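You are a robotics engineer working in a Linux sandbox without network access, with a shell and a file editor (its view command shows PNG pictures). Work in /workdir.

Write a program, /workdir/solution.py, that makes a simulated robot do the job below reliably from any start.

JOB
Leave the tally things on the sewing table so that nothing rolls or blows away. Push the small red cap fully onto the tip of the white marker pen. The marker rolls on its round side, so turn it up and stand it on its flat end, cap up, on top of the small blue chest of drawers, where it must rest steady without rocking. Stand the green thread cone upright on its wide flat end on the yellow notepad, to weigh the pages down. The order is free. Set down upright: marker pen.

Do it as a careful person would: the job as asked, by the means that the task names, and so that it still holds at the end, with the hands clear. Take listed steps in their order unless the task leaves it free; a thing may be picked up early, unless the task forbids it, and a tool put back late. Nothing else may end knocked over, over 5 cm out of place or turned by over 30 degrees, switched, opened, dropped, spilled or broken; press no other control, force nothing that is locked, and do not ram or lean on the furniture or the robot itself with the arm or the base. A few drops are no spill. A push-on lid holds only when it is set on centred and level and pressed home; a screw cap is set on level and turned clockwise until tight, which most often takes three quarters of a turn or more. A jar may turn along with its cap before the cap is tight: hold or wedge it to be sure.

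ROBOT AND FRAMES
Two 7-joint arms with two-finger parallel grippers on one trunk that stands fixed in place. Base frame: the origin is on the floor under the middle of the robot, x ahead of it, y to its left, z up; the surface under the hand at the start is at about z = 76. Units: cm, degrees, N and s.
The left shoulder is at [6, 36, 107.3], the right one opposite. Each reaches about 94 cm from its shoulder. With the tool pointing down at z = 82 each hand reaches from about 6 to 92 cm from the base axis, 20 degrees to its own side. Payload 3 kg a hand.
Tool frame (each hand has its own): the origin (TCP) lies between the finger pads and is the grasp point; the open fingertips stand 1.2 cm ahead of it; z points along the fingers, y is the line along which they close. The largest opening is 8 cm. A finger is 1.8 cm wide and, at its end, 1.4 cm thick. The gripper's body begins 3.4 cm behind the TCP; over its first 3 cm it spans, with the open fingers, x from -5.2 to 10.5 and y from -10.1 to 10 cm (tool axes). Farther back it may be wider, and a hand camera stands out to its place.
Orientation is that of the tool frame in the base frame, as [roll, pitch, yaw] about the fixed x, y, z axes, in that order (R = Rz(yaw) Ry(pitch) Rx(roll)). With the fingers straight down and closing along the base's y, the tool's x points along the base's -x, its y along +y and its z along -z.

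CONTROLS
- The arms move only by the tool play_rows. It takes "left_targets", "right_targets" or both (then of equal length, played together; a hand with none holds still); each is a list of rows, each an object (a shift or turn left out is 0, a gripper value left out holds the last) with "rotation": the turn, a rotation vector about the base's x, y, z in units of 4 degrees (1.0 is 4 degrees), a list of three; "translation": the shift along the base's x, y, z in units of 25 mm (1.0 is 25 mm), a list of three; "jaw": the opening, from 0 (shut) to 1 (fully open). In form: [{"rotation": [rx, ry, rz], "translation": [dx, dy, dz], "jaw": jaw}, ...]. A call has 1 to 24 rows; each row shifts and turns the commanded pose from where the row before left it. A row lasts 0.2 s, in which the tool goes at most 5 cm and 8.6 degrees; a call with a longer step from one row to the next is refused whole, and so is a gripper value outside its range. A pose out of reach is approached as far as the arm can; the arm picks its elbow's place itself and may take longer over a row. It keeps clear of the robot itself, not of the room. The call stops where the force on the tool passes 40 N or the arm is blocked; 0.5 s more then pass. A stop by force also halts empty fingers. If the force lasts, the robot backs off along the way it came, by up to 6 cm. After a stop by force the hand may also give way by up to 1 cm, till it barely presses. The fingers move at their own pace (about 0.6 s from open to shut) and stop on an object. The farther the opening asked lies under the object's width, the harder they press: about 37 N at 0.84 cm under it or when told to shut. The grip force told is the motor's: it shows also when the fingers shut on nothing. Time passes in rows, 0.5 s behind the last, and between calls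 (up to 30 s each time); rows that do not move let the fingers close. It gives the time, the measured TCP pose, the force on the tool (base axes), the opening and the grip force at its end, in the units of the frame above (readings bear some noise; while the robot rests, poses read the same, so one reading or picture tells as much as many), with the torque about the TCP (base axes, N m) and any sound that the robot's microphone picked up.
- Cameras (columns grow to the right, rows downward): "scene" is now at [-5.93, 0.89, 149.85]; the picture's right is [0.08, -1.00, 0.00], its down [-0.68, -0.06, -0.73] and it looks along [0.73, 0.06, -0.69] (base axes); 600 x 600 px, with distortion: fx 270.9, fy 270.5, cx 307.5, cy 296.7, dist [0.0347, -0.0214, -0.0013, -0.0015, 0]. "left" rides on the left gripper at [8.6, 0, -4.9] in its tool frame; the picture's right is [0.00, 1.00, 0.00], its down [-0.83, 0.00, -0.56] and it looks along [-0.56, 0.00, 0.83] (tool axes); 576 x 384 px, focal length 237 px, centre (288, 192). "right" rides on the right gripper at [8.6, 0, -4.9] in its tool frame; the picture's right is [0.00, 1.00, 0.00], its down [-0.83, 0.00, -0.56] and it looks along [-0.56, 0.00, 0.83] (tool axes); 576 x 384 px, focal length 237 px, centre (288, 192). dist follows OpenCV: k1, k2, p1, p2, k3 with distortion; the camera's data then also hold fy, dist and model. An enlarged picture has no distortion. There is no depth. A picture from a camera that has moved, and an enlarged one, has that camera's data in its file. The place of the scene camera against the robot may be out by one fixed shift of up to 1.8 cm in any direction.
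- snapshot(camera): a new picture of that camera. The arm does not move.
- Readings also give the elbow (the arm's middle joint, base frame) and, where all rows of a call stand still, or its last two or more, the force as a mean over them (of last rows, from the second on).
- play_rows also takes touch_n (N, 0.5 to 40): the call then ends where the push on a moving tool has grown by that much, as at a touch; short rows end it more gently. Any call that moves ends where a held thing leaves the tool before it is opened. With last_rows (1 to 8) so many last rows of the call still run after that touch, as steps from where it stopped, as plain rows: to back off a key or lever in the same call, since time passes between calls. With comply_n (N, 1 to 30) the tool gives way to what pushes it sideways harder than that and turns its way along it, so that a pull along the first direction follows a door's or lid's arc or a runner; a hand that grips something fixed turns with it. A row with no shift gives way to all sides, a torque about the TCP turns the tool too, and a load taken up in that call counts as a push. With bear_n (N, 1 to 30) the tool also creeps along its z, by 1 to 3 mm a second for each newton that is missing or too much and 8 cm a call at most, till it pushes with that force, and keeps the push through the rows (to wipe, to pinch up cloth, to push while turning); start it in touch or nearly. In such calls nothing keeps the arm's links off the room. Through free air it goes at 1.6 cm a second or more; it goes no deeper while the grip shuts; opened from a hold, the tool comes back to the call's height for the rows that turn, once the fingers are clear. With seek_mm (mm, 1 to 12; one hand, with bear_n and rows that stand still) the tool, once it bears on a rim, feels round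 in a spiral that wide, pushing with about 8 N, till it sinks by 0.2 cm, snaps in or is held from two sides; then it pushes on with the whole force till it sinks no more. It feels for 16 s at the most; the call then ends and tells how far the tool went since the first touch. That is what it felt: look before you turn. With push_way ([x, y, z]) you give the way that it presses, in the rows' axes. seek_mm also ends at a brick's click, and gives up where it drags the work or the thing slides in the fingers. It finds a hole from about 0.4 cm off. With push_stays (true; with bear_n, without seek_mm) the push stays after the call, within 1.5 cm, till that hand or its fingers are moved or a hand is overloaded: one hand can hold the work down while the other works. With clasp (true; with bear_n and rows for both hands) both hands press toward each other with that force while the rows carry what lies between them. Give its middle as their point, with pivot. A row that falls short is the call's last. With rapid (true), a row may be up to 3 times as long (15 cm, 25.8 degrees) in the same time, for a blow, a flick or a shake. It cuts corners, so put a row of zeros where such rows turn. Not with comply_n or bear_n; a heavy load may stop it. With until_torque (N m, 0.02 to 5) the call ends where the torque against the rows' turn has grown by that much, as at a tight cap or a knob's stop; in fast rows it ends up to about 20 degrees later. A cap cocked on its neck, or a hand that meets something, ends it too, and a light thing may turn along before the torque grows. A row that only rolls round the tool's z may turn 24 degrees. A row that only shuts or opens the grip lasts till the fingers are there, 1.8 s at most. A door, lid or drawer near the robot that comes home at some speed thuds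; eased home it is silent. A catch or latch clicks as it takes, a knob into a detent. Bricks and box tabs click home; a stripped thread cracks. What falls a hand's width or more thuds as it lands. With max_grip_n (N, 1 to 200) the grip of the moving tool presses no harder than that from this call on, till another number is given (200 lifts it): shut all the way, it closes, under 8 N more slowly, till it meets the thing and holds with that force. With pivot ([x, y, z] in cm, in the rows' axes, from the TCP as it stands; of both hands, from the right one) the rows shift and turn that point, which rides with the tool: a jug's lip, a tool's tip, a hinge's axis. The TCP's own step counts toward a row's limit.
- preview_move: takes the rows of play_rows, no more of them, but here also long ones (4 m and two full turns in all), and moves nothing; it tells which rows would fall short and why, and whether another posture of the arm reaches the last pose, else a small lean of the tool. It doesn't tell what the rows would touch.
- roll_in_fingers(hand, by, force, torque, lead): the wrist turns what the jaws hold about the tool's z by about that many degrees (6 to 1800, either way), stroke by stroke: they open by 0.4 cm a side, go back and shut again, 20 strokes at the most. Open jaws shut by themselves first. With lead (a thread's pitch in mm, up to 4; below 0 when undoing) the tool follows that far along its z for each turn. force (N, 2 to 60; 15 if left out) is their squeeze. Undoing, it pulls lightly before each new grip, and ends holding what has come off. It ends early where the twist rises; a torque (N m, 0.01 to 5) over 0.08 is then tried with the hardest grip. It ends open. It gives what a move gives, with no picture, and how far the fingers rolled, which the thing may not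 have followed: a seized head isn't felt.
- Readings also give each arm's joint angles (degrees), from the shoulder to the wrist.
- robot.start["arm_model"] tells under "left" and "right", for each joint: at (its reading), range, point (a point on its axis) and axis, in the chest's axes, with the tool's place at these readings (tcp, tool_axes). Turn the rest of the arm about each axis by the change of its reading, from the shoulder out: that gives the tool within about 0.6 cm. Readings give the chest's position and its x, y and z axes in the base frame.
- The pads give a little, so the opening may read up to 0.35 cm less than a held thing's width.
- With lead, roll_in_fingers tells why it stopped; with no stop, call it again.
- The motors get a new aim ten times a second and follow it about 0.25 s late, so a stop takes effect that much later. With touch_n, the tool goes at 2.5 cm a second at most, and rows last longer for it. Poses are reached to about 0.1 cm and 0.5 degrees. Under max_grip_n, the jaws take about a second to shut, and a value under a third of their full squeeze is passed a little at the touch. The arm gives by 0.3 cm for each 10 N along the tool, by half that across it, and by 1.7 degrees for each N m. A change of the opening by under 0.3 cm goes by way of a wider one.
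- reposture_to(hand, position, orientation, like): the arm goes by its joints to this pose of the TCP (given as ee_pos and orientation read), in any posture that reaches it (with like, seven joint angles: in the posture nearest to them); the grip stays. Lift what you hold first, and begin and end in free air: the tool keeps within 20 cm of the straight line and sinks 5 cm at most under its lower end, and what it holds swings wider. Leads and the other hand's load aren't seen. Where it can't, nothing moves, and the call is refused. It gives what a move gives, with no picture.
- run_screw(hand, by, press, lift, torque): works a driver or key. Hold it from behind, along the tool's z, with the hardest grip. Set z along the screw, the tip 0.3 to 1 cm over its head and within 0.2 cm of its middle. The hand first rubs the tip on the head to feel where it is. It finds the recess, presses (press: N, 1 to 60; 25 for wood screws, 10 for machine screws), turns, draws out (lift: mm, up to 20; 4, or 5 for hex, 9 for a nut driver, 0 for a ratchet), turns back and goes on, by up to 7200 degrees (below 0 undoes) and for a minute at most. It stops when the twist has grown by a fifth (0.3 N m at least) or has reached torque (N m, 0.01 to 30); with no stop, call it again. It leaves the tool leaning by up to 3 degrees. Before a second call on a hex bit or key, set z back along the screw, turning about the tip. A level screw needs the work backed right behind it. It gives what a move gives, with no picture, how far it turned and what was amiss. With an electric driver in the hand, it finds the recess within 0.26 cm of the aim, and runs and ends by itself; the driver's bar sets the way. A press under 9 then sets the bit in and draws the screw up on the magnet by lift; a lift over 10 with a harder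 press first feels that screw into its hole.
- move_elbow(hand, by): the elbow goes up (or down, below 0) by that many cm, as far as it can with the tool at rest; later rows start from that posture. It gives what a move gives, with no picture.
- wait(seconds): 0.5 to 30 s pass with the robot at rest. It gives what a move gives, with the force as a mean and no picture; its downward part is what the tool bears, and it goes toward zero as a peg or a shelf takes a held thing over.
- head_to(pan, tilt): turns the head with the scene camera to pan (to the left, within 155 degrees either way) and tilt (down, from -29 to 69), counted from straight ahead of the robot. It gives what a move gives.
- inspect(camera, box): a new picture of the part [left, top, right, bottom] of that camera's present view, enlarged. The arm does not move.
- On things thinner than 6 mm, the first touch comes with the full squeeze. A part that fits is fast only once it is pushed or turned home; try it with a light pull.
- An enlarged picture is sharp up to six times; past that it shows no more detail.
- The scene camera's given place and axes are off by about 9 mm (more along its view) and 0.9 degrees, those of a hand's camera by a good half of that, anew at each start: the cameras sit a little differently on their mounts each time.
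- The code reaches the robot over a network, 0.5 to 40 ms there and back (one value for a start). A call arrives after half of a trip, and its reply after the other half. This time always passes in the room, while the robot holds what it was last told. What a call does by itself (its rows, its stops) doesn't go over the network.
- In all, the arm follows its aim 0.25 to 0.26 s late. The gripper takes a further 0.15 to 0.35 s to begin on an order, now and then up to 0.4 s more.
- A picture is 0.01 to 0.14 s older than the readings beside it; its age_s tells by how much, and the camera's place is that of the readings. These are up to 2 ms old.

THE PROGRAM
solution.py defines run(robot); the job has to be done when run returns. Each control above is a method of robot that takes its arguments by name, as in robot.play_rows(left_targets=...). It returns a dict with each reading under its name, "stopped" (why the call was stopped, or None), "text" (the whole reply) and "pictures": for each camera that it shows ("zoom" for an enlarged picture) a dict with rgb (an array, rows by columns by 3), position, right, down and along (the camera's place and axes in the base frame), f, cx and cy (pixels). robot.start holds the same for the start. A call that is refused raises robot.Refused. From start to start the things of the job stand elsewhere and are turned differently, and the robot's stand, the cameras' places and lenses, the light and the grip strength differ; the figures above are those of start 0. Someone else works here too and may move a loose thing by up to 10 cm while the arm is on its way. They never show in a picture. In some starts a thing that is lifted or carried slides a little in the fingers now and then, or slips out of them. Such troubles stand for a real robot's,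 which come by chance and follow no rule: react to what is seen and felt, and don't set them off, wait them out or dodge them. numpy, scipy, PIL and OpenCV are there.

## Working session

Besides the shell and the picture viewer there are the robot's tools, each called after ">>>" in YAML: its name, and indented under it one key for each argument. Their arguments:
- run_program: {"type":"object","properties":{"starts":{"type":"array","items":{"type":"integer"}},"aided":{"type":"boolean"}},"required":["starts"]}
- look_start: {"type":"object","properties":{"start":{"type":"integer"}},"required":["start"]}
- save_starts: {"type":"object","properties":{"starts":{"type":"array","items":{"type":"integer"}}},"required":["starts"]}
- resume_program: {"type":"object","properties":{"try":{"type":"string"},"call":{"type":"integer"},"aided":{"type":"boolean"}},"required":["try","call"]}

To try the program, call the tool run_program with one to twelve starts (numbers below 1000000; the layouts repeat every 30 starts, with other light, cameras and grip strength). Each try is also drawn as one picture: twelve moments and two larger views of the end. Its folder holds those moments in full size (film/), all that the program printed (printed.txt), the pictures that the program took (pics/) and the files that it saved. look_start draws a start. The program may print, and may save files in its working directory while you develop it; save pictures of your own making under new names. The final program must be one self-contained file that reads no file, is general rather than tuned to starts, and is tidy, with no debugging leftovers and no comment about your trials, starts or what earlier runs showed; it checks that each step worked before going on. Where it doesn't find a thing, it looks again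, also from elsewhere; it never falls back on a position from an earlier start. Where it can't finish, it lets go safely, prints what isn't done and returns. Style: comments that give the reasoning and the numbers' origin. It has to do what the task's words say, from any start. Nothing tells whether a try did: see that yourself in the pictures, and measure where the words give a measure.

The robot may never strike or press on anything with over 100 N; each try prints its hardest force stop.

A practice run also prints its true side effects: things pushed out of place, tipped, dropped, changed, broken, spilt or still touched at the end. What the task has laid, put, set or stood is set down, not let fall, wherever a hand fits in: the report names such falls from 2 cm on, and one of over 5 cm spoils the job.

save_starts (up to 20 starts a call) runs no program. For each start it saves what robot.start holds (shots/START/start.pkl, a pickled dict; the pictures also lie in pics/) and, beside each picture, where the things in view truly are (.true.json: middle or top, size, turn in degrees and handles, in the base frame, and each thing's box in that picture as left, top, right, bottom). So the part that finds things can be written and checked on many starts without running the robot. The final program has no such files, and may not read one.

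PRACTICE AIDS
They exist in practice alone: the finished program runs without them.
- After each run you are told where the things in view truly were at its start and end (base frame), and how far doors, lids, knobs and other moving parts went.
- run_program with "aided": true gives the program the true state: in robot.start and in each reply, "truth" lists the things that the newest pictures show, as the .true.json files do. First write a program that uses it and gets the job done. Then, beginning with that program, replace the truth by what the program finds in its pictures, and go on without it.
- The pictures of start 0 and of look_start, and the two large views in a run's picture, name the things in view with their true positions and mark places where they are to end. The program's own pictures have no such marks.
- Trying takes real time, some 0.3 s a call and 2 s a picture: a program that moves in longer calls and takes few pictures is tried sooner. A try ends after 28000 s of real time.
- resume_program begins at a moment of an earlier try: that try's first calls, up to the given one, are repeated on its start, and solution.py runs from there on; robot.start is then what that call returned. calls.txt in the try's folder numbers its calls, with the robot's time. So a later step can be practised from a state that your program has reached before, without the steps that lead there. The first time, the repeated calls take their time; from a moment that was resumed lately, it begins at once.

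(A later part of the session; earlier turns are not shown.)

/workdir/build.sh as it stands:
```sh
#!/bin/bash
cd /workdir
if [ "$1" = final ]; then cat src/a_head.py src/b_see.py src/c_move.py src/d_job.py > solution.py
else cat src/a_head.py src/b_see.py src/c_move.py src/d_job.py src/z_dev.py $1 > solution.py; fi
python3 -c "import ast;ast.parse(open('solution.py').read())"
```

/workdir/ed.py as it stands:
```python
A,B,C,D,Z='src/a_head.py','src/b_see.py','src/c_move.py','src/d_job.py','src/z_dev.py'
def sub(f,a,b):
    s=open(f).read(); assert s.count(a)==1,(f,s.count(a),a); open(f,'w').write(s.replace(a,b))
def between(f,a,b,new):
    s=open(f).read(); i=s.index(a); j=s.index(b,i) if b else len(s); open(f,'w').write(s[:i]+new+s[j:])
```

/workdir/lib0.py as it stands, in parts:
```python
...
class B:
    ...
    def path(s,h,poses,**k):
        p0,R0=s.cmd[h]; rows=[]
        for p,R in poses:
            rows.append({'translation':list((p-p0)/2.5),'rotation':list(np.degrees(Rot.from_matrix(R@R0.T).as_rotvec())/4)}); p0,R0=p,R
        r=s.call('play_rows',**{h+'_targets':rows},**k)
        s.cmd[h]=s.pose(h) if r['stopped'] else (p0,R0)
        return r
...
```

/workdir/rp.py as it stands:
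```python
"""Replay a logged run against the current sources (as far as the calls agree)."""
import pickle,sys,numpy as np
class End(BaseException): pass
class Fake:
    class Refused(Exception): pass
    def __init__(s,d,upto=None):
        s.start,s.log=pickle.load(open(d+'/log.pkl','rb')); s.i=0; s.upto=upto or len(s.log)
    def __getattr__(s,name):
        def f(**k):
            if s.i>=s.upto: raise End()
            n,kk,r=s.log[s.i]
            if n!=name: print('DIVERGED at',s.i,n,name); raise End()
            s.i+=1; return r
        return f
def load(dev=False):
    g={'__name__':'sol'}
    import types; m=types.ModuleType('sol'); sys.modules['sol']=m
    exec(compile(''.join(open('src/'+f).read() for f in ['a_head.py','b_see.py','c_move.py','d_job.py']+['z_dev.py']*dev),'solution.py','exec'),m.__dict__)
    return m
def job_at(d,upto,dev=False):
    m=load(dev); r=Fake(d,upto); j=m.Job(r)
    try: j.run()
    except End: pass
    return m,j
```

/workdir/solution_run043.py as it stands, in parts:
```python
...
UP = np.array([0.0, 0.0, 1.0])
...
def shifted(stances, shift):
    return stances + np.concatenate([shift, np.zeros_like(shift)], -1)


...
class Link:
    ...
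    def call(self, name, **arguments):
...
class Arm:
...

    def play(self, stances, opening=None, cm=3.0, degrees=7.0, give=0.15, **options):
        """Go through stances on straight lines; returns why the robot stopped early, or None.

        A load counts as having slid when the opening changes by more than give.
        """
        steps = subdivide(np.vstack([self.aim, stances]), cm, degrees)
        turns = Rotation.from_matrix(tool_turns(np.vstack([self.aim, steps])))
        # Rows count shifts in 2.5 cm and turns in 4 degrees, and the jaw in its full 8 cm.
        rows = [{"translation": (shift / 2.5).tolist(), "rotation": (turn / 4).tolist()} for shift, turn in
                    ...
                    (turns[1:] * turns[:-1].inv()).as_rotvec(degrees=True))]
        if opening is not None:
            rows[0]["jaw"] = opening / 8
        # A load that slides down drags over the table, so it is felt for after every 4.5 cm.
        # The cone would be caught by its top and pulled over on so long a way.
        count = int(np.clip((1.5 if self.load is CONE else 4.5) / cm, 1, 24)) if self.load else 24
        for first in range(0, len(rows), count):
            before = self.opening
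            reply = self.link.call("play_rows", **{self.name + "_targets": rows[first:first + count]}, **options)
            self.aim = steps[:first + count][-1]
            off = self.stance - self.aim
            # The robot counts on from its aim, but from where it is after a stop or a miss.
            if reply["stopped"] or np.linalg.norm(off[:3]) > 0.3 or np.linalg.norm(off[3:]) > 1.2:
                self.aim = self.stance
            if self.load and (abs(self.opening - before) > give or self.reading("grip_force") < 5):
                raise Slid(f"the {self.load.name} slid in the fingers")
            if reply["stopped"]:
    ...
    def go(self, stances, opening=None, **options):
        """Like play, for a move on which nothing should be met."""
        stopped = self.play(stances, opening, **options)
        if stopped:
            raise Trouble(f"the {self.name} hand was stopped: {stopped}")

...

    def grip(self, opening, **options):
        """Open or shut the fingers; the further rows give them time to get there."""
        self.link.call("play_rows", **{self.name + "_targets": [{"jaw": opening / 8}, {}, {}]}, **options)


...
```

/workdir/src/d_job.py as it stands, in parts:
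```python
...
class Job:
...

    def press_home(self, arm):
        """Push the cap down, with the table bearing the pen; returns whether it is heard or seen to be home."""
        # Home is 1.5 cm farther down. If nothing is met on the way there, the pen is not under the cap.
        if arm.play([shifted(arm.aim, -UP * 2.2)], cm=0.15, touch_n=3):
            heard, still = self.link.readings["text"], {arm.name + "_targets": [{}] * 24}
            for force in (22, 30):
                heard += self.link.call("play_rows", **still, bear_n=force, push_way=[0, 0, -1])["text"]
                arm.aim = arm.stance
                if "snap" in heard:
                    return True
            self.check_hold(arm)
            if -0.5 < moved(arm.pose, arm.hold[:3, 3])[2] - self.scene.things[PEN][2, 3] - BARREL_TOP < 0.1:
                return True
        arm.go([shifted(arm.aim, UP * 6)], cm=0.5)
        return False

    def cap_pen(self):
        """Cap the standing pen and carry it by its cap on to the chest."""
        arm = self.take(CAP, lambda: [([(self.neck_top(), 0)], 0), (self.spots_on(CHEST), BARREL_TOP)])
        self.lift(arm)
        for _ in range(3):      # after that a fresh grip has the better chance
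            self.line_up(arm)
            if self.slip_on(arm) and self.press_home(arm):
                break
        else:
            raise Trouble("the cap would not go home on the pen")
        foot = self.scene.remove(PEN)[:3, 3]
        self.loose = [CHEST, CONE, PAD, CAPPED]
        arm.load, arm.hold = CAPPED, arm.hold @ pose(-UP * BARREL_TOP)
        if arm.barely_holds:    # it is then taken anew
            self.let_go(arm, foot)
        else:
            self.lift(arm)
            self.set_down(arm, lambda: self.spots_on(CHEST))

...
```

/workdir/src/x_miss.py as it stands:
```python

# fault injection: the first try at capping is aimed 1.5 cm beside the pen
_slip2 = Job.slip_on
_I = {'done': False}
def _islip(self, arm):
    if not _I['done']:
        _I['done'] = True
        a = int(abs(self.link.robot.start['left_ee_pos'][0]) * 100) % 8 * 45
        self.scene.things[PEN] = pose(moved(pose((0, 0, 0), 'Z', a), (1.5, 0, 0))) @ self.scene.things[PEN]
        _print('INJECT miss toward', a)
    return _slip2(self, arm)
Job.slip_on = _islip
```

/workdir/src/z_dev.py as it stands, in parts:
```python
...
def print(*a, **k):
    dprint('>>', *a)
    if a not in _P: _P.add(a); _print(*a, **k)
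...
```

```bash
cd /workdir && cat t_press.py; cat lg.sh; ls; ls runs 2>/dev/null | tail -30
```

```text
from rp import *
import glob,os,re
np.set_printoptions(precision=2,suppress=True,linewidth=200)
rows=[]; shown=0
for d in sorted(glob.glob('runs/03*')):
    if not os.path.exists(d+'/log.pkl'): continue
    start,log=pickle.load(open(d+'/log.pkl','rb'))
    for i,(n,k,r) in enumerate(log):
        if k.get('bear_n'):
            h='left' if 'left_targets' in k else 'right'; p=log[i-1][2]
            j=i-1
            while log[j][1].get('touch_n')==3 or log[j-1][1].get('touch_n')==3: j-=1
            rows.append((d[5:],k['bear_n'],'snap' in r['text'],round(p[h+'_ee_pos'][2]-r[h+'_ee_pos'][2],2),round(r[h+'_force'][2]),round(abs(r[h+'_orientation'][1])),i-j-1))
            if not shown: shown=1; print(r['text'][:900])
print(len(rows),'presses; snaps',sum(r[2] for r in rows))
print('no snap:',[r for r in rows if not r[2]])
print('descent',np.percentile([r[3] for r in rows if r[2]],[0,10,50,90,100]),'force',np.percentile([r[4] for r in rows if r[2]],[0,50,100]))
print('hooked',[(r[0],r[5],r[3]) for r in rows if r[6]>1]); print('tilts',sorted(r[5] for r in rows))
#!/bin/bash
# lg.sh RUN START : condensed log
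f=$(ls -d runs/$(printf %03d $1)_start$2)
( [ -f $f/dev.txt ] && cat $f/dev.txt || cat $f/printed.txt ) | grep -v 'binding strip' | grep -v '^  File\|^    [a-z~^]\|^ *[~^]' | sed 's/the force on the tool changed by as much as was asked; the commanded pose now lies on the row.s line, as far along as the tool got/TOUCH/; s/ err//g; s/  */ /g; s/ 0\. \]/]/g' | cut -c1-${3:-200}
ba.py
build.sh
cal.py
chs.py
data
dbg.py
drops.pkl
e25.py
e26.py
e27.py
e28.py
e29.py
e30.py
e31.py
e32.py
ed.py
exp_mouth.py
ikt.py
lg.sh
lib0.py
mk_drops.py
mont.py
ov_brush.py
ov_mach.py
ov_stand.py
over.py
pc.py
pics
pm.py
probe.py
pv.py
rp.py
runs
setA
setB
setC
setD
shots
show.py
solution.py
solution_run036.py
solution_run039.py
solution_run043.py
src
src_bak1
src_bak10
src_bak2
src_bak3
src_bak4
src_bak5
src_bak6
src_bak7
src_bak8
src_bak9
st_cap.py
st_cap2.py
start0
stats.py
t1.py
t_1005.py
t_a.py
t_any.py
t_arm.py
t_brush.py
t_brush2.py
t_c.py
t_cap80.py
t_chest.py
t_drop.py
t_drop2.py
t_drop3.py
t_drop4.py
t_end.py
t_end2.py
t_geo.py
t_h87.py
t_held.py
t_heval.py
t_hold.py
t_hset.py
t_lean.py
t_mask.py
t_moved.py
t_off.py
t_one.py
t_ov.py
t_plan.py
t_press.py
t_rec.py
t_reg.py
t_see.py
t_slipout.py
t_spot.py
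t_start.py
t_stat.py
t_table.py
tab.py
th.sh
tr.py
tri.py
039_start2026
039_start2027
039_start2028
039_start2029
039_start2030
039_start2031
039_start2032
039_start2033
040_start2025
041_start2025
042_start2025
043_start3024
043_start3025
043_start3026
043_start3027
043_start3028
043_start3029
043_start3030
043_start3031
043_start3032
043_start3033
043_start3034
043_start3035
044_start3024
045_start3024
046_start12
046_start16
046_start20
046_start24
046_start7
```

```bash
cd /workdir && cat rp.py; cat > t_press2.py <<'EOF'
from rp import *
import glob,os,re
np.set_printoptions(precision=2,suppress=True,linewidth=200)
for d in sorted(glob.glob('runs/03[5-9]*')+glob.glob('runs/04*')):
    if not os.path.exists(d+'/log.pkl'): continue
    start,log=pickle.load(open(d+'/log.pkl','rb'))
    for i,(n,k,r) in enumerate(log):
        if k.get('bear_n'):
            h='left' if 'left_targets' in k else 'right'; p=log[i-1][2]
            j=i+1
            while j<len(log) and not(log[j][0]=='play_rows'): j+=1
            if j>=len(log): continue
            n2,k2,r2=log[j]
            if k2.get('bear_n'): 
                print(d[5:],k['bear_n'],'snap' in r['text'],'next bear'); continue
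            dz=sum(row.get('translation',[0,0,0])[2] for row in k2.get(h+'_targets',[]))*2.5
            print(d[5:],k['bear_n'],'snap' in r['text'],'F',r[h+'_force'],'z',p[h+'_ee_pos'][2],r[h+'_ee_pos'][2],'cmd dz %.2f got %.2f'%(dz,r2[h+'_ee_pos'][2]-r[h+'_ee_pos'][2]), 'F',r2[h+'_force'][2])
EOF
python3 t_press2.py
```

```text
"""Replay a logged run against the current sources (as far as the calls agree)."""
import pickle,sys,numpy as np
class End(BaseException): pass
class Fake:
    class Refused(Exception): pass
    def __init__(s,d,upto=None):
        s.start,s.log=pickle.load(open(d+'/log.pkl','rb')); s.i=0; s.upto=upto or len(s.log)
    def __getattr__(s,name):
        def f(**k):
            if s.i>=s.upto: raise End()
            n,kk,r=s.log[s.i]
            if n!=name: print('DIVERGED at',s.i,n,name); raise End()
            s.i+=1; return r
        return f
def load(dev=False):
    g={'__name__':'sol'}
    import types; m=types.ModuleType('sol'); sys.modules['sol']=m
    exec(compile(''.join(open('src/'+f).read() for f in ['a_head.py','b_see.py','c_move.py','d_job.py']+['z_dev.py']*dev),'solution.py','exec'),m.__dict__)
    return m
def job_at(d,upto,dev=False):
    m=load(dev); r=Fake(d,upto); j=m.Job(r)
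    try: j.run()
    except End: pass
    return m,j
035_start130 22 True F [-1.8, 0.2, 21.7] z 88.83 87.24 cmd dz 2.53 got 1.24 F 0.1
035_start131 22 True F [-0.2, -0.5, 21.9] z 88.91 87.29 cmd dz 2.47 got 1.45 F 0.1
035_start132 22 True F [-1.4, 0.2, 24.4] z 88.89 87.26 cmd dz 2.42 got 1.45 F -0.8
035_start133 22 True F [-0.8, 0.0, 23.9] z 88.83 87.24 cmd dz 2.55 got 1.53 F -1.6
035_start135 22 True F [-0.6, -0.4, 21.3] z 88.85 87.25 cmd dz 2.56 got 1.38 F 0.6
035_start93 22 True F [-0.1, -1.1, 20.6] z 88.78 87.23 cmd dz 2.47 got 1.63 F 1.0
035_start94 22 True F [-1.2, -0.9, 20.5] z 88.78 87.2 cmd dz 2.49 got 1.49 F -0.5
035_start95 22 True F [-1.1, -0.1, 23.6] z 88.85 87.29 cmd dz 2.41 got 1.47 F -0.1
035_start96 22 True F [-0.4, -0.8, 22.6] z 88.82 87.15 cmd dz 2.67 got 1.53 F 0.4
035_start97 22 True F [-0.3, -0.4, 21.1] z 88.74 87.23 cmd dz 2.56 got 1.64 F -0.6
035_start98 22 True F [-0.5, -0.9, 23.1] z 90.46 88.95 cmd dz 2.64 got 1.58 F -0.4
035_start99 22 True F [-0.5, -0.3, 22.9] z 90.11 88.46 cmd dz 2.55 got 1.34 F -0.6
037_start10 22 True F [0.6, 0.3, 21.4] z 88.91 87.41 cmd dz 2.41 got 1.37 F -0.2
037_start15 22 True F [-0.3, 1.0, 21.7] z 88.98 87.39 cmd dz 2.41 got 1.44 F 0.5
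037_start16 22 True F [-1.3, 0.1, 21.4] z 89.01 87.45 cmd dz 2.42 got 1.66 F -0.5
037_start27 22 True F [-1.1, -0.5, 22.4] z 88.78 87.24 cmd dz 2.56 got 1.83 F -0.8
037_start7 22 True F [-2.1, -0.6, 20.8] z 89.06 87.44 cmd dz 2.38 got 1.48 F 0.2
038_start15 22 True F [-2.0, -0.2, 23.6] z 88.81 87.25 cmd dz 2.47 got 1.60 F -1.3
038_start20 22 True F [-1.7, -1.5, 22.7] z 88.86 87.27 cmd dz 2.53 got 1.32 F 1.0
038_start22 22 True F [0.3, -0.3, 21.6] z 90.18 88.6 cmd dz 2.48 got 1.37 F 0.2
038_start26 22 True F [0.1, 0.7, 22.8] z 89.07 87.56 cmd dz 2.40 got 1.44 F -0.1
046_start12 22 True F [-1.3, -0.4, 20.9] z 87.28 87.13 cmd dz 2.45 got 1.41 F -1.3
046_start16 22 False next bear
046_start16 30 False F [1.4, 1.4, 29.5] z 87.12 87.0 cmd dz 2.69 got 1.07 F -0.4
046_start20 22 False next bear
046_start20 30 False F [-1.9, -0.1, 29.5] z 89.38 89.38 cmd dz 4.50 got 3.00 F -0.1
046_start20 22 True F [-0.9, 0.9, 20.2] z 88.24 88.08 cmd dz 2.42 got 1.55 F -0.8
046_start24 22 False next bear
046_start24 30 False F [-2.5, -1.3, 30.5] z 88.66 88.67 cmd dz 0.00 got 0.00 F 29.4
046_start7 22 False next bear
046_start7 30 False F [-1.3, -1.5, 29.6] z 87.18 87.13 cmd dz 2.64 got 0.78 F -0.4
```

```bash
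cd /workdir && cat > e33.py <<'EOF'
from ed import *
between(D,'    def press_home(self, arm):','    def cap_pen(self):','''    def press_home(self, arm):
        """Push the cap down, with the table bearing the pen; returns whether it was heard to snap home.

        Its height would not tell: a cap that has gone down beside the neck rests just as high, on the barrel.
        """
        # Home is 1.5 cm farther down. If nothing is met on the way there, the pen is not under the cap.
        if arm.play([shifted(arm.aim, -UP * 2.2)], cm=0.15, touch_n=3):
            if "snap" in self.link.readings["text"] or any("snap" in arm.press(force) for force in (22, 30)):
                return True
        arm.go([shifted(arm.aim, UP * 6)], cm=0.5)
        return False

''')
sub(C,'''    def grip(self, opening, **options):
        """Open or shut the fingers; the further rows give them time to get there."""
        self.link.call("play_rows", **{self.name + "_targets": [{"jaw": opening / 8}, {}, {}]}, **options)
''','''    def press(self, force):
        """Push straight down with a force for 5 s and ease off again; returns the robot's replies in words."""
        text = self.send([{}] * 24, bear_n=force, push_way=[0, 0, -1])["text"]
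        # To push, the robot has put its aim 0.05 cm under the tool for each newton.
        text += self.send([{"translation": [0, 0, 0.05 * force / 2.5]}])["text"]
        self.aim = self.stance
        return text

    def grip(self, opening):
        """Open or shut the fingers; the further rows give them time to get there."""
        self.send([{"jaw": opening / 8}, {}, {}])
''')
sub(C,'''    def play(self, stances,''','''    def send(self, rows, **options):
        return self.link.call("play_rows", **{self.name + "_targets": rows}, **options)

    def play(self, stances,''')
sub(C,'''reply = self.link.call("play_rows", **{self.name + "_targets": rows[first:first + count]}, **options)''','''reply = self.send(rows[first:first + count], **options)''')
EOF
python3 e33.py && grep -n "\.grip(" src/*.py && ./build.sh src/x_miss.py && python3 - <<'EOF'
import pickle
start,log=pickle.load(open('/workdir/runs/046_start12/log.pkl','rb'))
for n,k,r in log:
    if k.get('bear_n'): print(r['text'])
EOF
```

```text
src/d_job.py:412:            arm.grip(0)
src/d_job.py:416:            arm.grip(opening)
src/d_job.py:479:        arm.grip(arm.opening + 0.6)
src/d_job.py:480:        arm.grip(GRIPS[shape].opening)
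src/d_job.py:488:        arm.grip(0)     # fingers that have just lost a thing take a moment to meet
src/d_job.py:495:        arm.grip(min(arm.opening + 2.8, 8))
src/x_corner.py:28:    arm.grip(3.0)
src/x_lay.py:16:    arm.grip(8)
src/x_lay2.py:16:    arm.grip(8)
src/x_sweep.py:18:    arm.grip(8); raise Trouble('injected')
time: 197.6
left_ee_pos: [64.58, 34.35, 87.13]
left_orientation: [-179.7, -30.4, 29.6]
left_force: [-1.3, -0.4, 20.9]
left_mean force: [-1.43, 0.07, 20.71]
left_wrist_torque: [-0.04, 0.14, 0.03]
left_opening: 1.76
left_grip_force: 37.9
left_joint angles: [-23.8, 22.7, 23.5, 126.8, -81.0, 22.0, -79.7]
left_elbow: [24.7, 40.86, 133.41]
right_ee_pos: [51.64, -17.85, 114.9]
right_orientation: [179.9, 0.3, 180.0]
right_force: [-0.3, -0.3, 0.1]
right_mean force: [-0.01, 0.11, 0.05]
right_wrist_torque: [-0.02, 0.01, -0.02]
right_opening: 8.0
right_grip_force: 0.0
right_joint angles: [16.6, -12.5, 4.7, 121.0, 1.1, 71.2, 20.9]
right_elbow: [7.01, -34.95, 140.09]
left joints allow a turn about the tool's z of: [130.0, -200.0]
chest position: [-0.06, -0.02, 107.31]
chest axes: [[1.0, 0.0, 0.0004], [0.0, 1.0, 0.0002], [-0.0004, -0.0002, 1.0]]
head pan, tilt: [-1.7, 50.3]
heard: snap
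```

>>> run_program:
  starts: [24,7,16,3]
  aided: true

```text
start 24: the program ran to its end; ended at 281 s after 183 calls; force stops 0; side effects: none; picture: runs/047_start24/film.png
truly, at the start (base frame, cm): marker pen middle [61.9, 30.9, 76.9], turned 124.0 degrees; small parts chest middle [81.3, 24.4, 82.1], turned 153.0 degrees; green thread cone middle [57.0, -34.8, 82.0], turned -105.0 degrees; tally pad middle [77.0, -24.8, 76.4], turned -16.0 degrees; red thread cone middle [73.5, -4.0, 89.0], turned 180.0 degrees; handwheel middle [88.3, 19.5, 96.2], turned to 0.0 degrees (shut 0.0, open 360.0); marker cap middle [58.0, 19.8, 78.3], turned 180.0 degrees; upper parts drawer middle [80.7, 24.7, 83.7], slid to 0.0 (shut 0.0, open 11.0); bobbin winder latch middle [93.3, 16.9, 102.0], turned to -35.0 degrees (shut -35.0, open 10.0); lower parts drawer middle [80.7, 24.7, 77.9], slid to 0.0 (shut 0.0, open 11.0); stitch length dial middle [96.5, 25.6, 92.8], turned to -15.0 degrees (shut -105.0, open 105.0); reverse lever middle [96.3, 26.0, 86.8], turned to -0.0 degrees (shut 0.0, open 25.0)
truly, at the end (base frame, cm): marker pen middle [81.1, 24.6, 94.3], turned -145.0 degrees; small parts chest middle [81.3, 24.4, 82.1], turned 153.0 degrees; green thread cone middle [76.6, -25.6, 82.8], turned -151.0 degrees; tally pad middle [77.0, -24.8, 76.4], turned -16.0 degrees; marker cap middle [81.3, 24.5, 99.3], turned -112.0 degrees; handwheel middle [88.3, 19.5, 96.2], turned to 0.0 degrees (shut 0.0, open 360.0); red thread cone middle [73.5, -4.0, 89.0], turned 180.0 degrees; upper parts drawer middle [80.7, 24.7, 83.7], slid to 0.0 (shut 0.0, open 11.0); bobbin winder latch middle [93.3, 16.9, 102.0], turned to -35.0 degrees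 (shut -35.0, open 10.0); bobbin winder spindle middle [96.5, 17.4, 101.4], turned to 0.0 degrees (shut 0.0, open 360.0); lower parts drawer middle [80.7, 24.7, 77.9], slid to 0.0 (shut 0.0, open 11.0); stitch length dial middle [96.5, 25.6, 92.8], turned to -15.0 degrees (shut -105.0, open 105.0); reverse lever middle [96.3, 26.0, 86.8], turned to -0.0 degrees (shut 0.0, open 25.0)
truly, parts that move: handwheel turns from 0 (shut) to 360 (open) degrees: 0 at the start, 0 to 0 on the way, 0 at the end; upper parts drawer slides from 0 (shut) to 110 (open) mm: 0 at the start, 0 to 0 on the way, 0 at the end; bobbin winder latch turns from -35 (shut) to 10 (open) degrees: -35 at the start, -35 to -35 on the way, -35 at the end; lower parts drawer slides from 0 (shut) to 110 (open) mm: 0 at the start, 0 to 0 on the way, 0 at the end; stitch length dial turns from -105 (shut) to 105 (open) degrees: -15 at the start, -15 to -15 on the way, -15 at the end; reverse lever turns from 0 (shut) to 25 (open) degrees: -0 at the start, -0 to -0 on the way, -0 at the end; bobbin winder spindle turns from 0 (shut) to 360 (open) degrees: 0 at the start, 0 to 0 on the way, 0 at the end; power switch turns from -40 (shut) to 40 (open) degrees: 40 at the start, 40 to 40 on the way, 40 at the end
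INJECT miss toward 0
Setback: the marker pen is out of sight, and a search needs empty hands.
Done.

start 7: the program ran to its end; ended at 235 s after 157 calls; force stops 0; side effects: none; picture: runs/047_start7/film.png
truly, at the start (base frame, cm): marker pen middle [61.8, 25.9, 76.9], turned 124.0 degrees; small parts chest middle [80.4, 26.8, 82.1], turned -19.0 degrees; green thread cone middle [55.3, -21.8, 82.0], turned -85.0 degrees; tally pad middle [77.4, -36.1, 76.4], turned 98.0 degrees; red thread cone middle [73.5, -9.0, 89.0], turned -180.0 degrees; handwheel middle [88.3, 14.5, 96.2], turned to 0.0 degrees (shut 0.0, open 360.0); speed dial middle [93.9, 18.6, 103.7], turned to 0.0 degrees (shut -90.0, open 90.0); bobbin winder latch middle [93.3, 11.9, 102.0], turned to -35.0 degrees (shut -35.0, open 10.0); marker cap middle [58.0, 14.8, 78.3], turned -180.0 degrees; bobbin winder spindle middle [96.5, 12.4, 101.4], turned to 0.0 degrees (shut 0.0, open 360.0); stitch length dial middle [96.5, 20.7, 92.8], turned to -15.0 degrees (shut -105.0, open 105.0); reverse lever middle [96.2, 21.1, 86.8], turned to -0.0 degrees (shut 0.0, open 25.0)
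truly, at the end (base frame, cm): marker pen middle [80.9, 26.8, 94.3], turned -58.0 degrees; small parts chest middle [80.4, 26.8, 82.1], turned -19.0 degrees; green thread cone middle [78.6, -36.0, 82.8], turned -131.0 degrees; tally pad middle [77.4, -36.1, 76.4], turned 98.0 degrees; marker cap middle [80.7, 26.9, 99.3], turned 69.0 degrees; red thread cone middle [73.5, -9.0, 89.0], turned -180.0 degrees; handwheel middle [88.3, 14.5, 96.2], turned to 0.0 degrees (shut 0.0, open 360.0); speed dial middle [93.9, 18.6, 103.7], turned to 0.0 degrees (shut -90.0, open 90.0); bobbin winder latch middle [93.3, 11.9, 102.0], turned to -35.0 degrees (shut -35.0, open 10.0); bobbin winder spindle middle [96.5, 12.4, 101.4], turned to 0.0 degrees (shut 0.0, open 360.0); stitch length dial middle [96.5, 20.7, 92.8], turned to -15.0 degrees (shut -105.0, open 105.0)
truly, parts that move: handwheel turns from 0 (shut) to 360 (open) degrees: 0 at the start, 0 to 0 on the way, 0 at the end; speed dial turns from -90 (shut) to 90 (open) degrees: 0 at the start, 0 to 0 on the way, 0 at the end; bobbin winder latch turns from -35 (shut) to 10 (open) degrees: -35 at the start, -35 to -35 on the way, -35 at the end; bobbin winder spindle turns from 0 (shut) to 360 (open) degrees: 0 at the start, 0 to 0 on the way, 0 at the end; stitch length dial turns from -105 (shut) to 105 (open) degrees: -15 at the start, -15 to -15 on the way, -15 at the end; reverse lever turns from 0 (shut) to 25 (open) degrees: -0 at the start, -0 to -0 on the way, -0 at the end; lower parts drawer slides from 0 (shut) to 110 (open) mm: 0 at the start, 0 to 0 on the way, 0 at the end; upper parts drawer slides from 0 (shut) to 110 (open) mm: 0 at the start, 0 to 0 on the way, 0 at the end
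INJECT miss toward 225
Done.

start 16: the program ran to its end; ended at 283 s after 173 calls; force stops 0; side effects: none; picture: runs/047_start16/film.png
truly, at the start (base frame, cm): marker pen middle [66.8, 30.9, 76.9], turned 124.0 degrees; small parts chest middle [87.2, 23.1, 82.1], turned 168.0 degrees; green thread cone middle [63.6, -31.5, 82.0], turned -135.0 degrees; tally pad middle [84.1, -18.6, 76.4], turned 13.0 degrees; red thread cone middle [78.5, -4.0, 89.0], turned -180.0 degrees; marker cap middle [63.0, 19.8, 78.3], turned -180.0 degrees; handwheel middle [93.3, 19.5, 96.2], turned to 0.0 degrees (shut 0.0, open 360.0); upper parts drawer middle [86.5, 23.3, 83.7], slid to 0.0 (shut 0.0, open 11.0); bobbin winder latch middle [98.3, 16.9, 102.0], turned to -35.0 degrees (shut -35.0, open 10.0); lower parts drawer middle [86.5, 23.3, 77.9], slid to 0.0 (shut 0.0, open 11.0); stitch length dial middle [101.5, 25.7, 92.8], turned to -15.0 degrees (shut -105.0, open 105.0); reverse lever middle [101.2, 26.1, 86.8], turned to -0.0 degrees (shut 0.0, open 25.0)
truly, at the end (base frame, cm): marker pen middle [87.0, 22.8, 94.3], turned -104.0 degrees; small parts chest middle [87.2, 23.1, 82.1], turned 168.0 degrees; green thread cone middle [84.2, -19.4, 82.8], turned -180.0 degrees; tally pad middle [84.1, -18.6, 76.4], turned 13.0 degrees; marker cap middle [86.9, 22.7, 99.3], turned 138.0 degrees; red thread cone middle [78.5, -4.0, 89.0], turned -180.0 degrees; handwheel middle [93.3, 19.5, 96.2], turned to 0.0 degrees (shut 0.0, open 360.0); speed dial middle [98.9, 23.6, 103.7], turned to 0.0 degrees (shut -90.0, open 90.0); upper parts drawer middle [86.5, 23.3, 83.7], slid to 0.0 (shut 0.0, open 11.0); bobbin winder latch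 middle [98.3, 16.9, 102.0], turned to -35.0 degrees (shut -35.0, open 10.0); bobbin winder spindle middle [101.5, 17.4, 101.4], turned to 0.0 degrees (shut 0.0, open 360.0); lower parts drawer middle [86.5, 23.3, 77.9], slid to 0.0 (shut 0.0, open 11.0); stitch length dial middle [101.5, 25.7, 92.8], turned to -15.0 degrees (shut -105.0, open 105.0)
truly, parts that move: handwheel turns from 0 (shut) to 360 (open) degrees: 0 at the start, 0 to 0 on the way, 0 at the end; upper parts drawer slides from 0 (shut) to 110 (open) mm: 0 at the start, 0 to 0 on the way, 0 at the end; bobbin winder latch turns from -35 (shut) to 10 (open) degrees: -35 at the start, -35 to -35 on the way, -35 at the end; lower parts drawer slides from 0 (shut) to 110 (open) mm: 0 at the start, 0 to 0 on the way, 0 at the end; stitch length dial turns from -105 (shut) to 105 (open) degrees: -15 at the start, -15 to -15 on the way, -15 at the end; reverse lever turns from 0 (shut) to 25 (open) degrees: -0 at the start, -0 to -0 on the way, -0 at the end; speed dial turns from -90 (shut) to 90 (open) degrees: 0 at the start, 0 to 0 on the way, 0 at the end; bobbin winder spindle turns from 0 (shut) to 360 (open) degrees: 0 at the start, 0 to 0 on the way, 0 at the end
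INJECT miss toward 0
Setback: the marker pen is out of sight, and a search needs empty hands.
Done.
#99 SLIP cap by [ 0.48  0.05 -0.18] z [73.5, 28.8, 86.3] tilt 33 open 1.6 F 33.2 t=163.1

start 3: the program ran to its end; ended at 369 s after 244 calls; force stops 0; side effects: none; picture: runs/047_start3/film.png
truly, at the start (base frame, cm): marker pen middle [61.9, 35.9, 76.9], turned 124.0 degrees; small parts chest middle [79.4, 24.6, 82.1], turned 80.0 degrees; green thread cone middle [59.2, -25.9, 82.0], turned 170.0 degrees; tally pad middle [78.5, -18.4, 76.4], turned 13.0 degrees; marker cap middle [58.0, 24.8, 78.3], turned 180.0 degrees; red thread cone middle [73.5, 1.0, 89.0], turned 180.0 degrees; upper parts drawer middle [79.5, 25.3, 83.7], slid to 0.0 (shut 0.0, open 11.0); handwheel middle [88.3, 24.5, 96.2], turned to 0.0 degrees (shut 0.0, open 360.0)
truly, at the end (base frame, cm): marker pen middle [79.2, 24.3, 94.3], turned 20.0 degrees; small parts chest middle [79.4, 24.6, 82.1], turned 80.0 degrees; green thread cone middle [78.7, -19.8, 82.8], turned 119.0 degrees; tally pad middle [78.5, -18.4, 76.4], turned 13.0 degrees; marker cap middle [79.1, 24.2, 99.3], turned 121.0 degrees; red thread cone middle [73.5, 1.0, 89.0], turned 180.0 degrees; upper parts drawer middle [79.5, 25.3, 83.7], slid to 0.0 (shut 0.0, open 11.0); handwheel middle [88.3, 24.5, 96.2], turned to 0.0 degrees (shut 0.0, open 360.0)
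truly, parts that move: upper parts drawer slides from 0 (shut) to 110 (open) mm: 0 at the start, 0 to 0 on the way, 0 at the end; handwheel turns from 0 (shut) to 360 (open) degrees: 0 at the start, 0 to 0 on the way, 0 at the end; speed dial turns from -90 (shut) to 90 (open) degrees: 0 at the start, 0 to 0 on the way, 0 at the end; reverse lever turns from 0 (shut) to 25 (open) degrees: -0 at the start, -0 to -0 on the way, -0 at the end; stitch length dial turns from -105 (shut) to 105 (open) degrees: -15 at the start, -15 to -15 on the way, -15 at the end; bobbin winder latch turns from -35 (shut) to 10 (open) degrees: -35 at the start, -35 to -35 on the way, -35 at the end; bobbin winder spindle turns from 0 (shut) to 360 (open) degrees: 0 at the start, 0 to 0 on the way, 0 at the end; needle lamp switch turns from -40 (shut) to 40 (open) degrees: -40 at the start, -40 to -40 on the way, -40 at the end
Setback: the green cone does not show in the fingers as it should.
Setback: the green cone slid to the fingertips.
Setback: the marker pen has been moved.
INJECT miss toward 315
Setback: the marker pen is out of sight, and a search needs empty hands.
Done.
#13 SLIP green cone by [-1.33  0.17  1.21] z [59.3, -25.8, 82.1] tilt 1 open 4.7 F 14.7 t=24.1
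#18 SLIP green cone by [-2.71  0.07  2.9 ] z [59.4, -25.8, 82.1] tilt 2 open 3.96 F 0.2 t=27.5
#39 SLIP green cone by [-2.57  0.14  2.68] z [59.6, -25.6, 82.0] tilt 0 open 5.35 F 0.0 t=53.9
#94 MOVED marker pen [61.1, 35.1, 76.9] 125.0 -> [57.0, 31.5, 76.9] -51.0 tilt 90 t=125.6
```

```bash
cd /workdir && ./build.sh final && cp -r src src_bak11 && awk 'length>120' solution.py | wc -l && grep -c "DEV\|INJECT" solution.py; for s in 24 16 3; do echo == $s; ./lg.sh 47 $s 220 | grep -n -B8 -A14 "slip_on" | sed -n 1,30p; done
```

```text
0
0
== 24
53-#101 travel 0.1s left #0 [ 65.23 31.06 93.98 -45. 0.07 -11.78] q [-38 19 42 124 -8 34 -37] t=153.2
54-#102 check_hold 1.0s cap along 2.44 off [-0.12 -0.02 0.03] ang -12.1 0.0 clipy -0.20 open 1.7 [ 0. -0. -0.1] tilt 0.4/0 at [65.3, 30.8, 93.8]
55-#103 travel 0.0s left #0 [ 65.21 31.08 92.69 -45. 0.05 -12.14] q [-37 20 41 124 -10 32 -36] t=155.4
56-#104 look 0.9s left chest [-0.18 0.16] | notep [-0.3 -0.91] | green [0.08 0.01] | marke [ 0.08 -0.02]
57-#105 check_hold 0.9s cap along 2.44 off [-0.13 -0.02 0.03] ang -12.5 0.1 clipy -0.24 open 1.7 [-0.03 -0.02 -0.01] tilt 0.5/0 at [65.4, 30.8, 92.5]
58-#105 focus 0.3s marker pen True [-0.03 -0.07] tilt 0.0/0 at [65.2, 31.0, 82.1]
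59- #107 STOP stopped in row 18 (left hand): TOUCH []
60- #109 STOP stopped in row 21 (left hand): TOUCH []
61:#110 slip_on 0.1s False pen [65.2, 31.0, 82.1] 0 cap [66.8, 30.8, 91.7]
62-#111 travel 0.0s left #0 [ 66.59 31.04 93.99 -45. 0.06 -12.5 ] q [-35 20 39 121 -8 34 -37] t=172.0
63-#112 check_hold 1.0s cap along 2.45 off [-0.14 -0.02 0.03] ang -12.6 -0.0 clipy -0.25 open 1.63 [ 0.04 -0.04 -0.02] tilt 0.7/0 at [66.7, 30.7, 94.0]
64-#113 travel 0.0s left #0 [ 66.58 31.05 92.7 -45. -0.03 -12.64] q [-35 22 39 121 -9 32 -37] t=174.1
65-#114 look 0.9s left chest [-0.18 0.16] | notep [-0.3 -0.91] | green [0.08 0.01] | marke [ 1.47 -0.07]
66-#115 check_hold 0.7s cap along 2.44 off [-0.14 -0.02 0.03] ang -12.8 0.0 clipy -0.24 open 1.63 [-0.05 0.05 -0.05] tilt 0.5/1 at [66.8, 30.8, 92.6]
67-#115 focus 0.3s marker pen False n/a
68->> Setback: the marker pen is out of sight, and a search needs empty hands.
69- #116 check_hold 1.0s cap along 2.45 off [-0.15 -0.02 0.03] ang -12.9 -0.0 clipy -0.26 open 1.63 [-0.04 0.04 -0.06] tilt 0.5/1 at [66.8, 30.8, 92.6]
70- #124 travel 0.2s left #0 [ 63.1 14.73 80.95 15. -0.04 -12.89] q [ 8 32 12 119 -36 22 65] t=186.7
71- #125 check_hold 0.7s cap along 2.45 off [-0.16 -0.02 0.04] ang -13.0 0.0 clipy -0.25 open 1.63 [ 0.05 -0.02 -0.07] tilt 0.3/1 at [63.4, 14.8, 80.9]
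72- #126 look 0.2s left chest [-0.18 0.16] | notep [-0.3 -0.91] | green [0.08 0.01]
73- #128 STOP stopped in row 15 (left hand): TOUCH []
74- #133 look 1.0s left chest [-0.18 0.16] | notep [-0.3 -0.91] | green [0.08 0.01] | cap [-0.08 0.05 0.05] | marke [-0.19 -0.35]
75- #134 focus 1.0s cap True [-0.03 -0.01 0.05] tilt 0.0/0 at [63.5, 14.7, 78.3]
--
87-#145 check_hold 1.1s cap along 2.53 off [-0.06 -0.04 0.01] ang -12.1 0.1 clipy -0.43 open 1.63 [-0.01 -0.12 -0.01] tilt 0.2/0 at [63.4, 14.7, 80.8]
88-#151 travel 0.1s left #0 [ 64.94 30.65 94.08 30. 0.1 -12.13] q [ -7 14 14 125 -19 34 51] t=231.3
89-#152 check_hold 0.7s cap along 2.55 off [-0.11 -0.04 0.02] ang -12.4 0.1 clipy -0.46 open 1.62 [ 0.04 -0.08 -0.04] tilt 0.2/1 at [65.1, 30.7, 93.9]
90-#153 travel 0.0s left #0 [ 64.9 30.63 92.8 30. 0.08 -12.39] q [ -7 15 13 125 -20 32 52] t=233.2
91-#154 look 0.5s left chest [-0.18 0.16] | notep [-0.3 -0.91] | green [0.08 0.01] | marke [-0.19 -0.35]
92-#155 check_hold 0.6s cap along 2.55 off [-0.1 -0.03 0.02] ang -12.5 0.1 clipy -0.44 open 1.62 [ 0.04 -0.09 -0.08] tilt 0.2/1 at [65.1, 30.8, 92.7]
== 16
47-#83 take 15.9s 
48-#85 check_hold 0.2s cap along 2.36 off [-0.19 -0.01 -0.11] ang 29.8 0.1 clipy 0.28 open 1.67 [-0.03 0.05 0.04] tilt 0.3/0 at [63.0, 19.9, 80.9]
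49-#89 travel 0.1s left #0 [ 71.92 28.86 93.91 -165. 0.12 29.84] q [ -35 29 43 115 -68 28 -108] t=140.3
50-#90 check_hold 0.1s cap along 2.36 off [-0.2 -0.01 -0.11] ang 29.9 0.1 clipy 0.29 open 1.67 [ 0.1 0.02 -0.01] tilt 0.4/0 at [71.5, 28.9, 93.9]
51-#91 travel 0.0s left #0 [ 71.01 28.61 92.61 -165. 0.14 29.88] q [ -34 29 41 117 -70 27 -105] t=141.7
52-#92 look 0.4s left chest [-0.17 -0.11] | notep [-0.05 -0.78] | green [0.01 0.08] | marke [0. 0. 0.]
53-#93 check_hold 0.2s cap along 2.35 off [-0.2 -0.01 -0.11] ang 29.9 0.1 clipy 0.28 open 1.67 [0.02 0.01 0.02] tilt 0.4/0 at [70.6, 28.5, 92.6]
54-#93 focus 0.3s marker pen True [ 0.02 -0.] tilt 0.0/0 at [71.7, 28.8, 82.1]
55:#95 slip_on 0.0s True pen [71.7, 28.8, 82.1] 0 cap [73.1, 28.9, 88.8]
56- #96 STOP stopped in row 13 (left hand): TOUCH []
57- #99 SLIP cap by [ 0.48 0.05 -0.18] z [73.5, 28.8, 86.3] tilt 33 open 1.6 F 33.2 t=163.1
58-#102 press_home 0.0s 
59-#104 travel 0.0s left #0 [ 73.44 28.79 93.9 -180. 0.09 29.89] q [ -38 33 44 114 -66 22 -126] t=169.8
60-#105 check_hold 1.0s cap along 2.00 off [0.24 0. 0.28] ang 49.1 0.1 clipy 0.36 open 1.6 [ 0.55 0.08 -0.23] tilt 18.7/32 at [73.2, 28.7, 94.3]
61-#107 travel 0.0s left #0 [ 71.05 28.8 92.25 -180. 0.08 49.06] q [ -35 31 40 115 -130 16 -64] t=173.2
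62-#108 look 0.5s left chest [-0.17 -0.11] | notep [-0.05 -0.78] | green [0.01 0.08]
63->> Setback: the marker pen is out of sight, and a search needs empty hands.
64- #109 check_hold 0.8s cap along 1.99 off [0.08 0.01 0.12] ang 54.7 -0.0 clipy 0.36 open 1.6 [ 0.38 -0.04 0.01] tilt 5.3/13 at [70.7, 28.7, 92.6]
65- #115 travel 0.2s left #0 [ 69.64 22.65 80.49 -135. -0.01 54.73] q [ -10 47 35 109 -105 67 -42] t=182.0
66- #116 check_hold 0.2s cap along 1.97 off [0.08 0.01 0.11] ang 55.1 0.0 clipy 0.37 open 1.6 [0.28 0.19 0.08] tilt 0.1/8 at [69.5, 22.3, 80.8]
67- #118 look 0.5s left chest [-0.17 -0.11] | notep [-0.05 -0.78] | green [0.01 0.08] | marke [0.01 0.02]
68- #120 STOP stopped in row 17 (left hand): TOUCH []
69- #124 look 1.1s left chest [-0.17 -0.11] | notep [-0.05 -0.78] | green [0.01 0.08] | marke [0.01 0.02] | cap [-0.21 0.15 0.05]
--
81-#135 check_hold 0.9s cap along 2.41 off [ 0.1 -0.11 0.1 ] ang 45.2 0.1 clipy 0.13 open 1.92 [-0.07 0.16 0.12] tilt 0.1/0 at [69.3, 22.2, 80.8]
82-#140 travel 0.1s left #0 [ 70.7 28.38 93.96 -165. 0.05 45.15] q [ -32 26 39 119 -104 26 -73] t=227.3
83-#141 check_hold 0.7s cap along 2.39 off [ 0.1 -0.11 0.1 ] ang 45.2 0.1 clipy 0.17 open 1.92 [-0.04 0.13 0.07] tilt 0.2/0 at [70.6, 28.1, 93.9]
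84-#142 travel 0.0s left #0 [ 69.13 27.95 92.64 -165. 0.1 45.25] q [ -32 25 39 121 -107 26 -69] t=229.2
85-#143 look 0.5s left chest [-0.17 -0.11] | notep [-0.05 -0.78] | green [0.01 0.08] | marke [0.01 0.02]
86-#144 check_hold 0.7s cap along 2.38 off [ 0.1 -0.11 0.1 ] ang 45.3 0.1 clipy 0.16 open 1.91 [-0.04 0.07 0.02] tilt 0.3/0 at [69.1, 27.8, 92.6]
== 3
95-#143 travel 0.1s left #0 [ 65.12 33.97 93.95 -165. -0.1 44.8 ] q [ -49 19 49 129 -113 22 -67] t=214.0
96-#144 check_hold 0.2s cap along 2.41 off [ 0.21 -0.03 0.21] ang 45.0 0.1 clipy 0.27 open 1.66 [0.08 0.03 0.07] tilt 0.4/0 at [65.2, 33.7, 93.9]
97-#145 travel 0.0s left #0 [ 63.55 33.13 92.7 -165.01 0.21 45. ] q [ -49 19 50 131 -117 22 -62] t=215.5
98-#146 look 0.7s left chest [ 0.05 -0.18] | notep [ 0.34 -1.18] | green [ 0.03 -0.06] | marke [ 0.11 -0.13]
99-#147 check_hold 0.2s cap along 2.40 off [ 0.21 -0.03 0.21] ang 45.0 0.1 clipy 0.27 open 1.66 [0.08 0.05 0.05] tilt 0.1/0 at [63.6, 33.1, 92.6]
100-#147 focus 0.3s marker pen True [0.08 0.01] tilt 0.0/0 at [65.3, 34.2, 82.1]
101- #149 STOP stopped in row 12 (left hand): TOUCH []
102- #152 STOP stopped in row 5 (left hand): TOUCH []
103:#153 slip_on 0.1s False pen [65.3, 34.2, 82.1] 0 cap [66.1, 33.0, 92.6]
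104-#154 travel 0.0s left #0 [ 66.16 33.05 93.95 -165. 0.12 45.04] q [ -44 20 45 127 -112 21 -67] t=232.8
105-#155 check_hold 0.9s cap along 2.38 off [ 0.23 -0.03 0.22] ang 44.8 0.3 clipy 0.27 open 1.66 [0.11 0.05 0.14] tilt 0.3/0 at [66.1, 33.0, 93.8]
106-#156 travel 0.0s left #0 [ 64.47 32.59 92.63 -165. 0.27 44.78] q [ -44 19 45 130 -115 21 -62] t=234.8
107-#158 look 0.8s left chest [ 0.05 -0.18] | notep [ 0.34 -1.18] | green [ 0.03 -0.06] | marke [0.08 0.02]
108-#159 check_hold 0.1s cap along 2.40 off [ 0.21 -0.03 0.21] ang 45.0 0.2 clipy 0.28 open 1.66 [0.03 0.06 0.12] tilt 0.3/0 at [64.5, 32.5, 92.5]
109-#159 focus 0.3s marker pen True [0.07 0.03] tilt 0.0/0 at [65.3, 34.2, 82.1]
110-#160 travel 0.0s left #0 [ 65.09 34.12 93.95 -165. 0.19 45. ] q [ -45 18 44 129 -114 19 -64] t=237.6
111-#161 check_hold 0.2s cap along 2.39 off [ 0.21 -0.03 0.21] ang 45.1 0.1 clipy 0.28 open 1.66 [0.07 0.08 0.09] tilt 0.3/0 at [65.1, 34.1, 93.9]
112-#162 travel 0.0s left #0 [ 63.42 33.68 92.64 -165. 0.14 45.07] q [ -45 17 44 131 -118 20 -59] t=238.9
113-#163 look 0.5s left chest [ 0.05 -0.18] | notep [ 0.34 -1.18] | green [ 0.03 -0.06] | marke [0.07 0.03]
114-#164 check_hold 0.2s cap along 2.40 off [ 0.21 -0.03 0.21] ang 45.1 0.1 clipy 0.28 open 1.66 [0.07 0.02 0.14] tilt 0.2/0 at [63.5, 33.7, 92.6]
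115-#164 focus 0.4s marker pen True [0.08 0.01] tilt 0.0/0 at [65.3, 34.2, 82.1]
116- #166 STOP stopped in row 13 (left hand): TOUCH []
117- #168 MOVED marker pen [65.3, 34.2, 82.8] 28.0 -> [64.3, 33.9, 82.1] 22.0 tilt 5 t=250.2
118- #168 STOP stopped in row 21 (left hand): TOUCH []
119:#169 slip_on 0.1s False pen [64.3, 33.9, 82.1] 4 cap [65.3, 34.1, 92.7]
120- #170 SLIP cap by [ 0.22 -0.02 0.22] z [65.6, 34.1, 93.9] tilt 1 open 1.69 F 27.1 t=253.2
121-#170 travel 0.0s left #0 [ 65.1 34.1 93.95 -165. 0.14 45.09] q [ -41 17 40 128 -113 18 -65] t=253.2
122-#171 check_hold 0.7s cap along 2.30 off [ 0.44 -0.03 0.44] ang 45.1 0.4 clipy 0.19 open 1.69 [0.01 0.06 0.16] tilt 0.3/1 at [65.6, 34.1, 93.9]
123-#172 travel 0.0s left #0 [ 63.04 33.55 92.55 -165. 0.35 45.13] q [ -41 16 41 131 -118 19 -58] t=255.1
124-#173 look 0.5s left chest [ 0.05 -0.18] | notep [ 0.34 -1.18] | green [ 0.03 -0.06] | marke [1.08 0.31]
```

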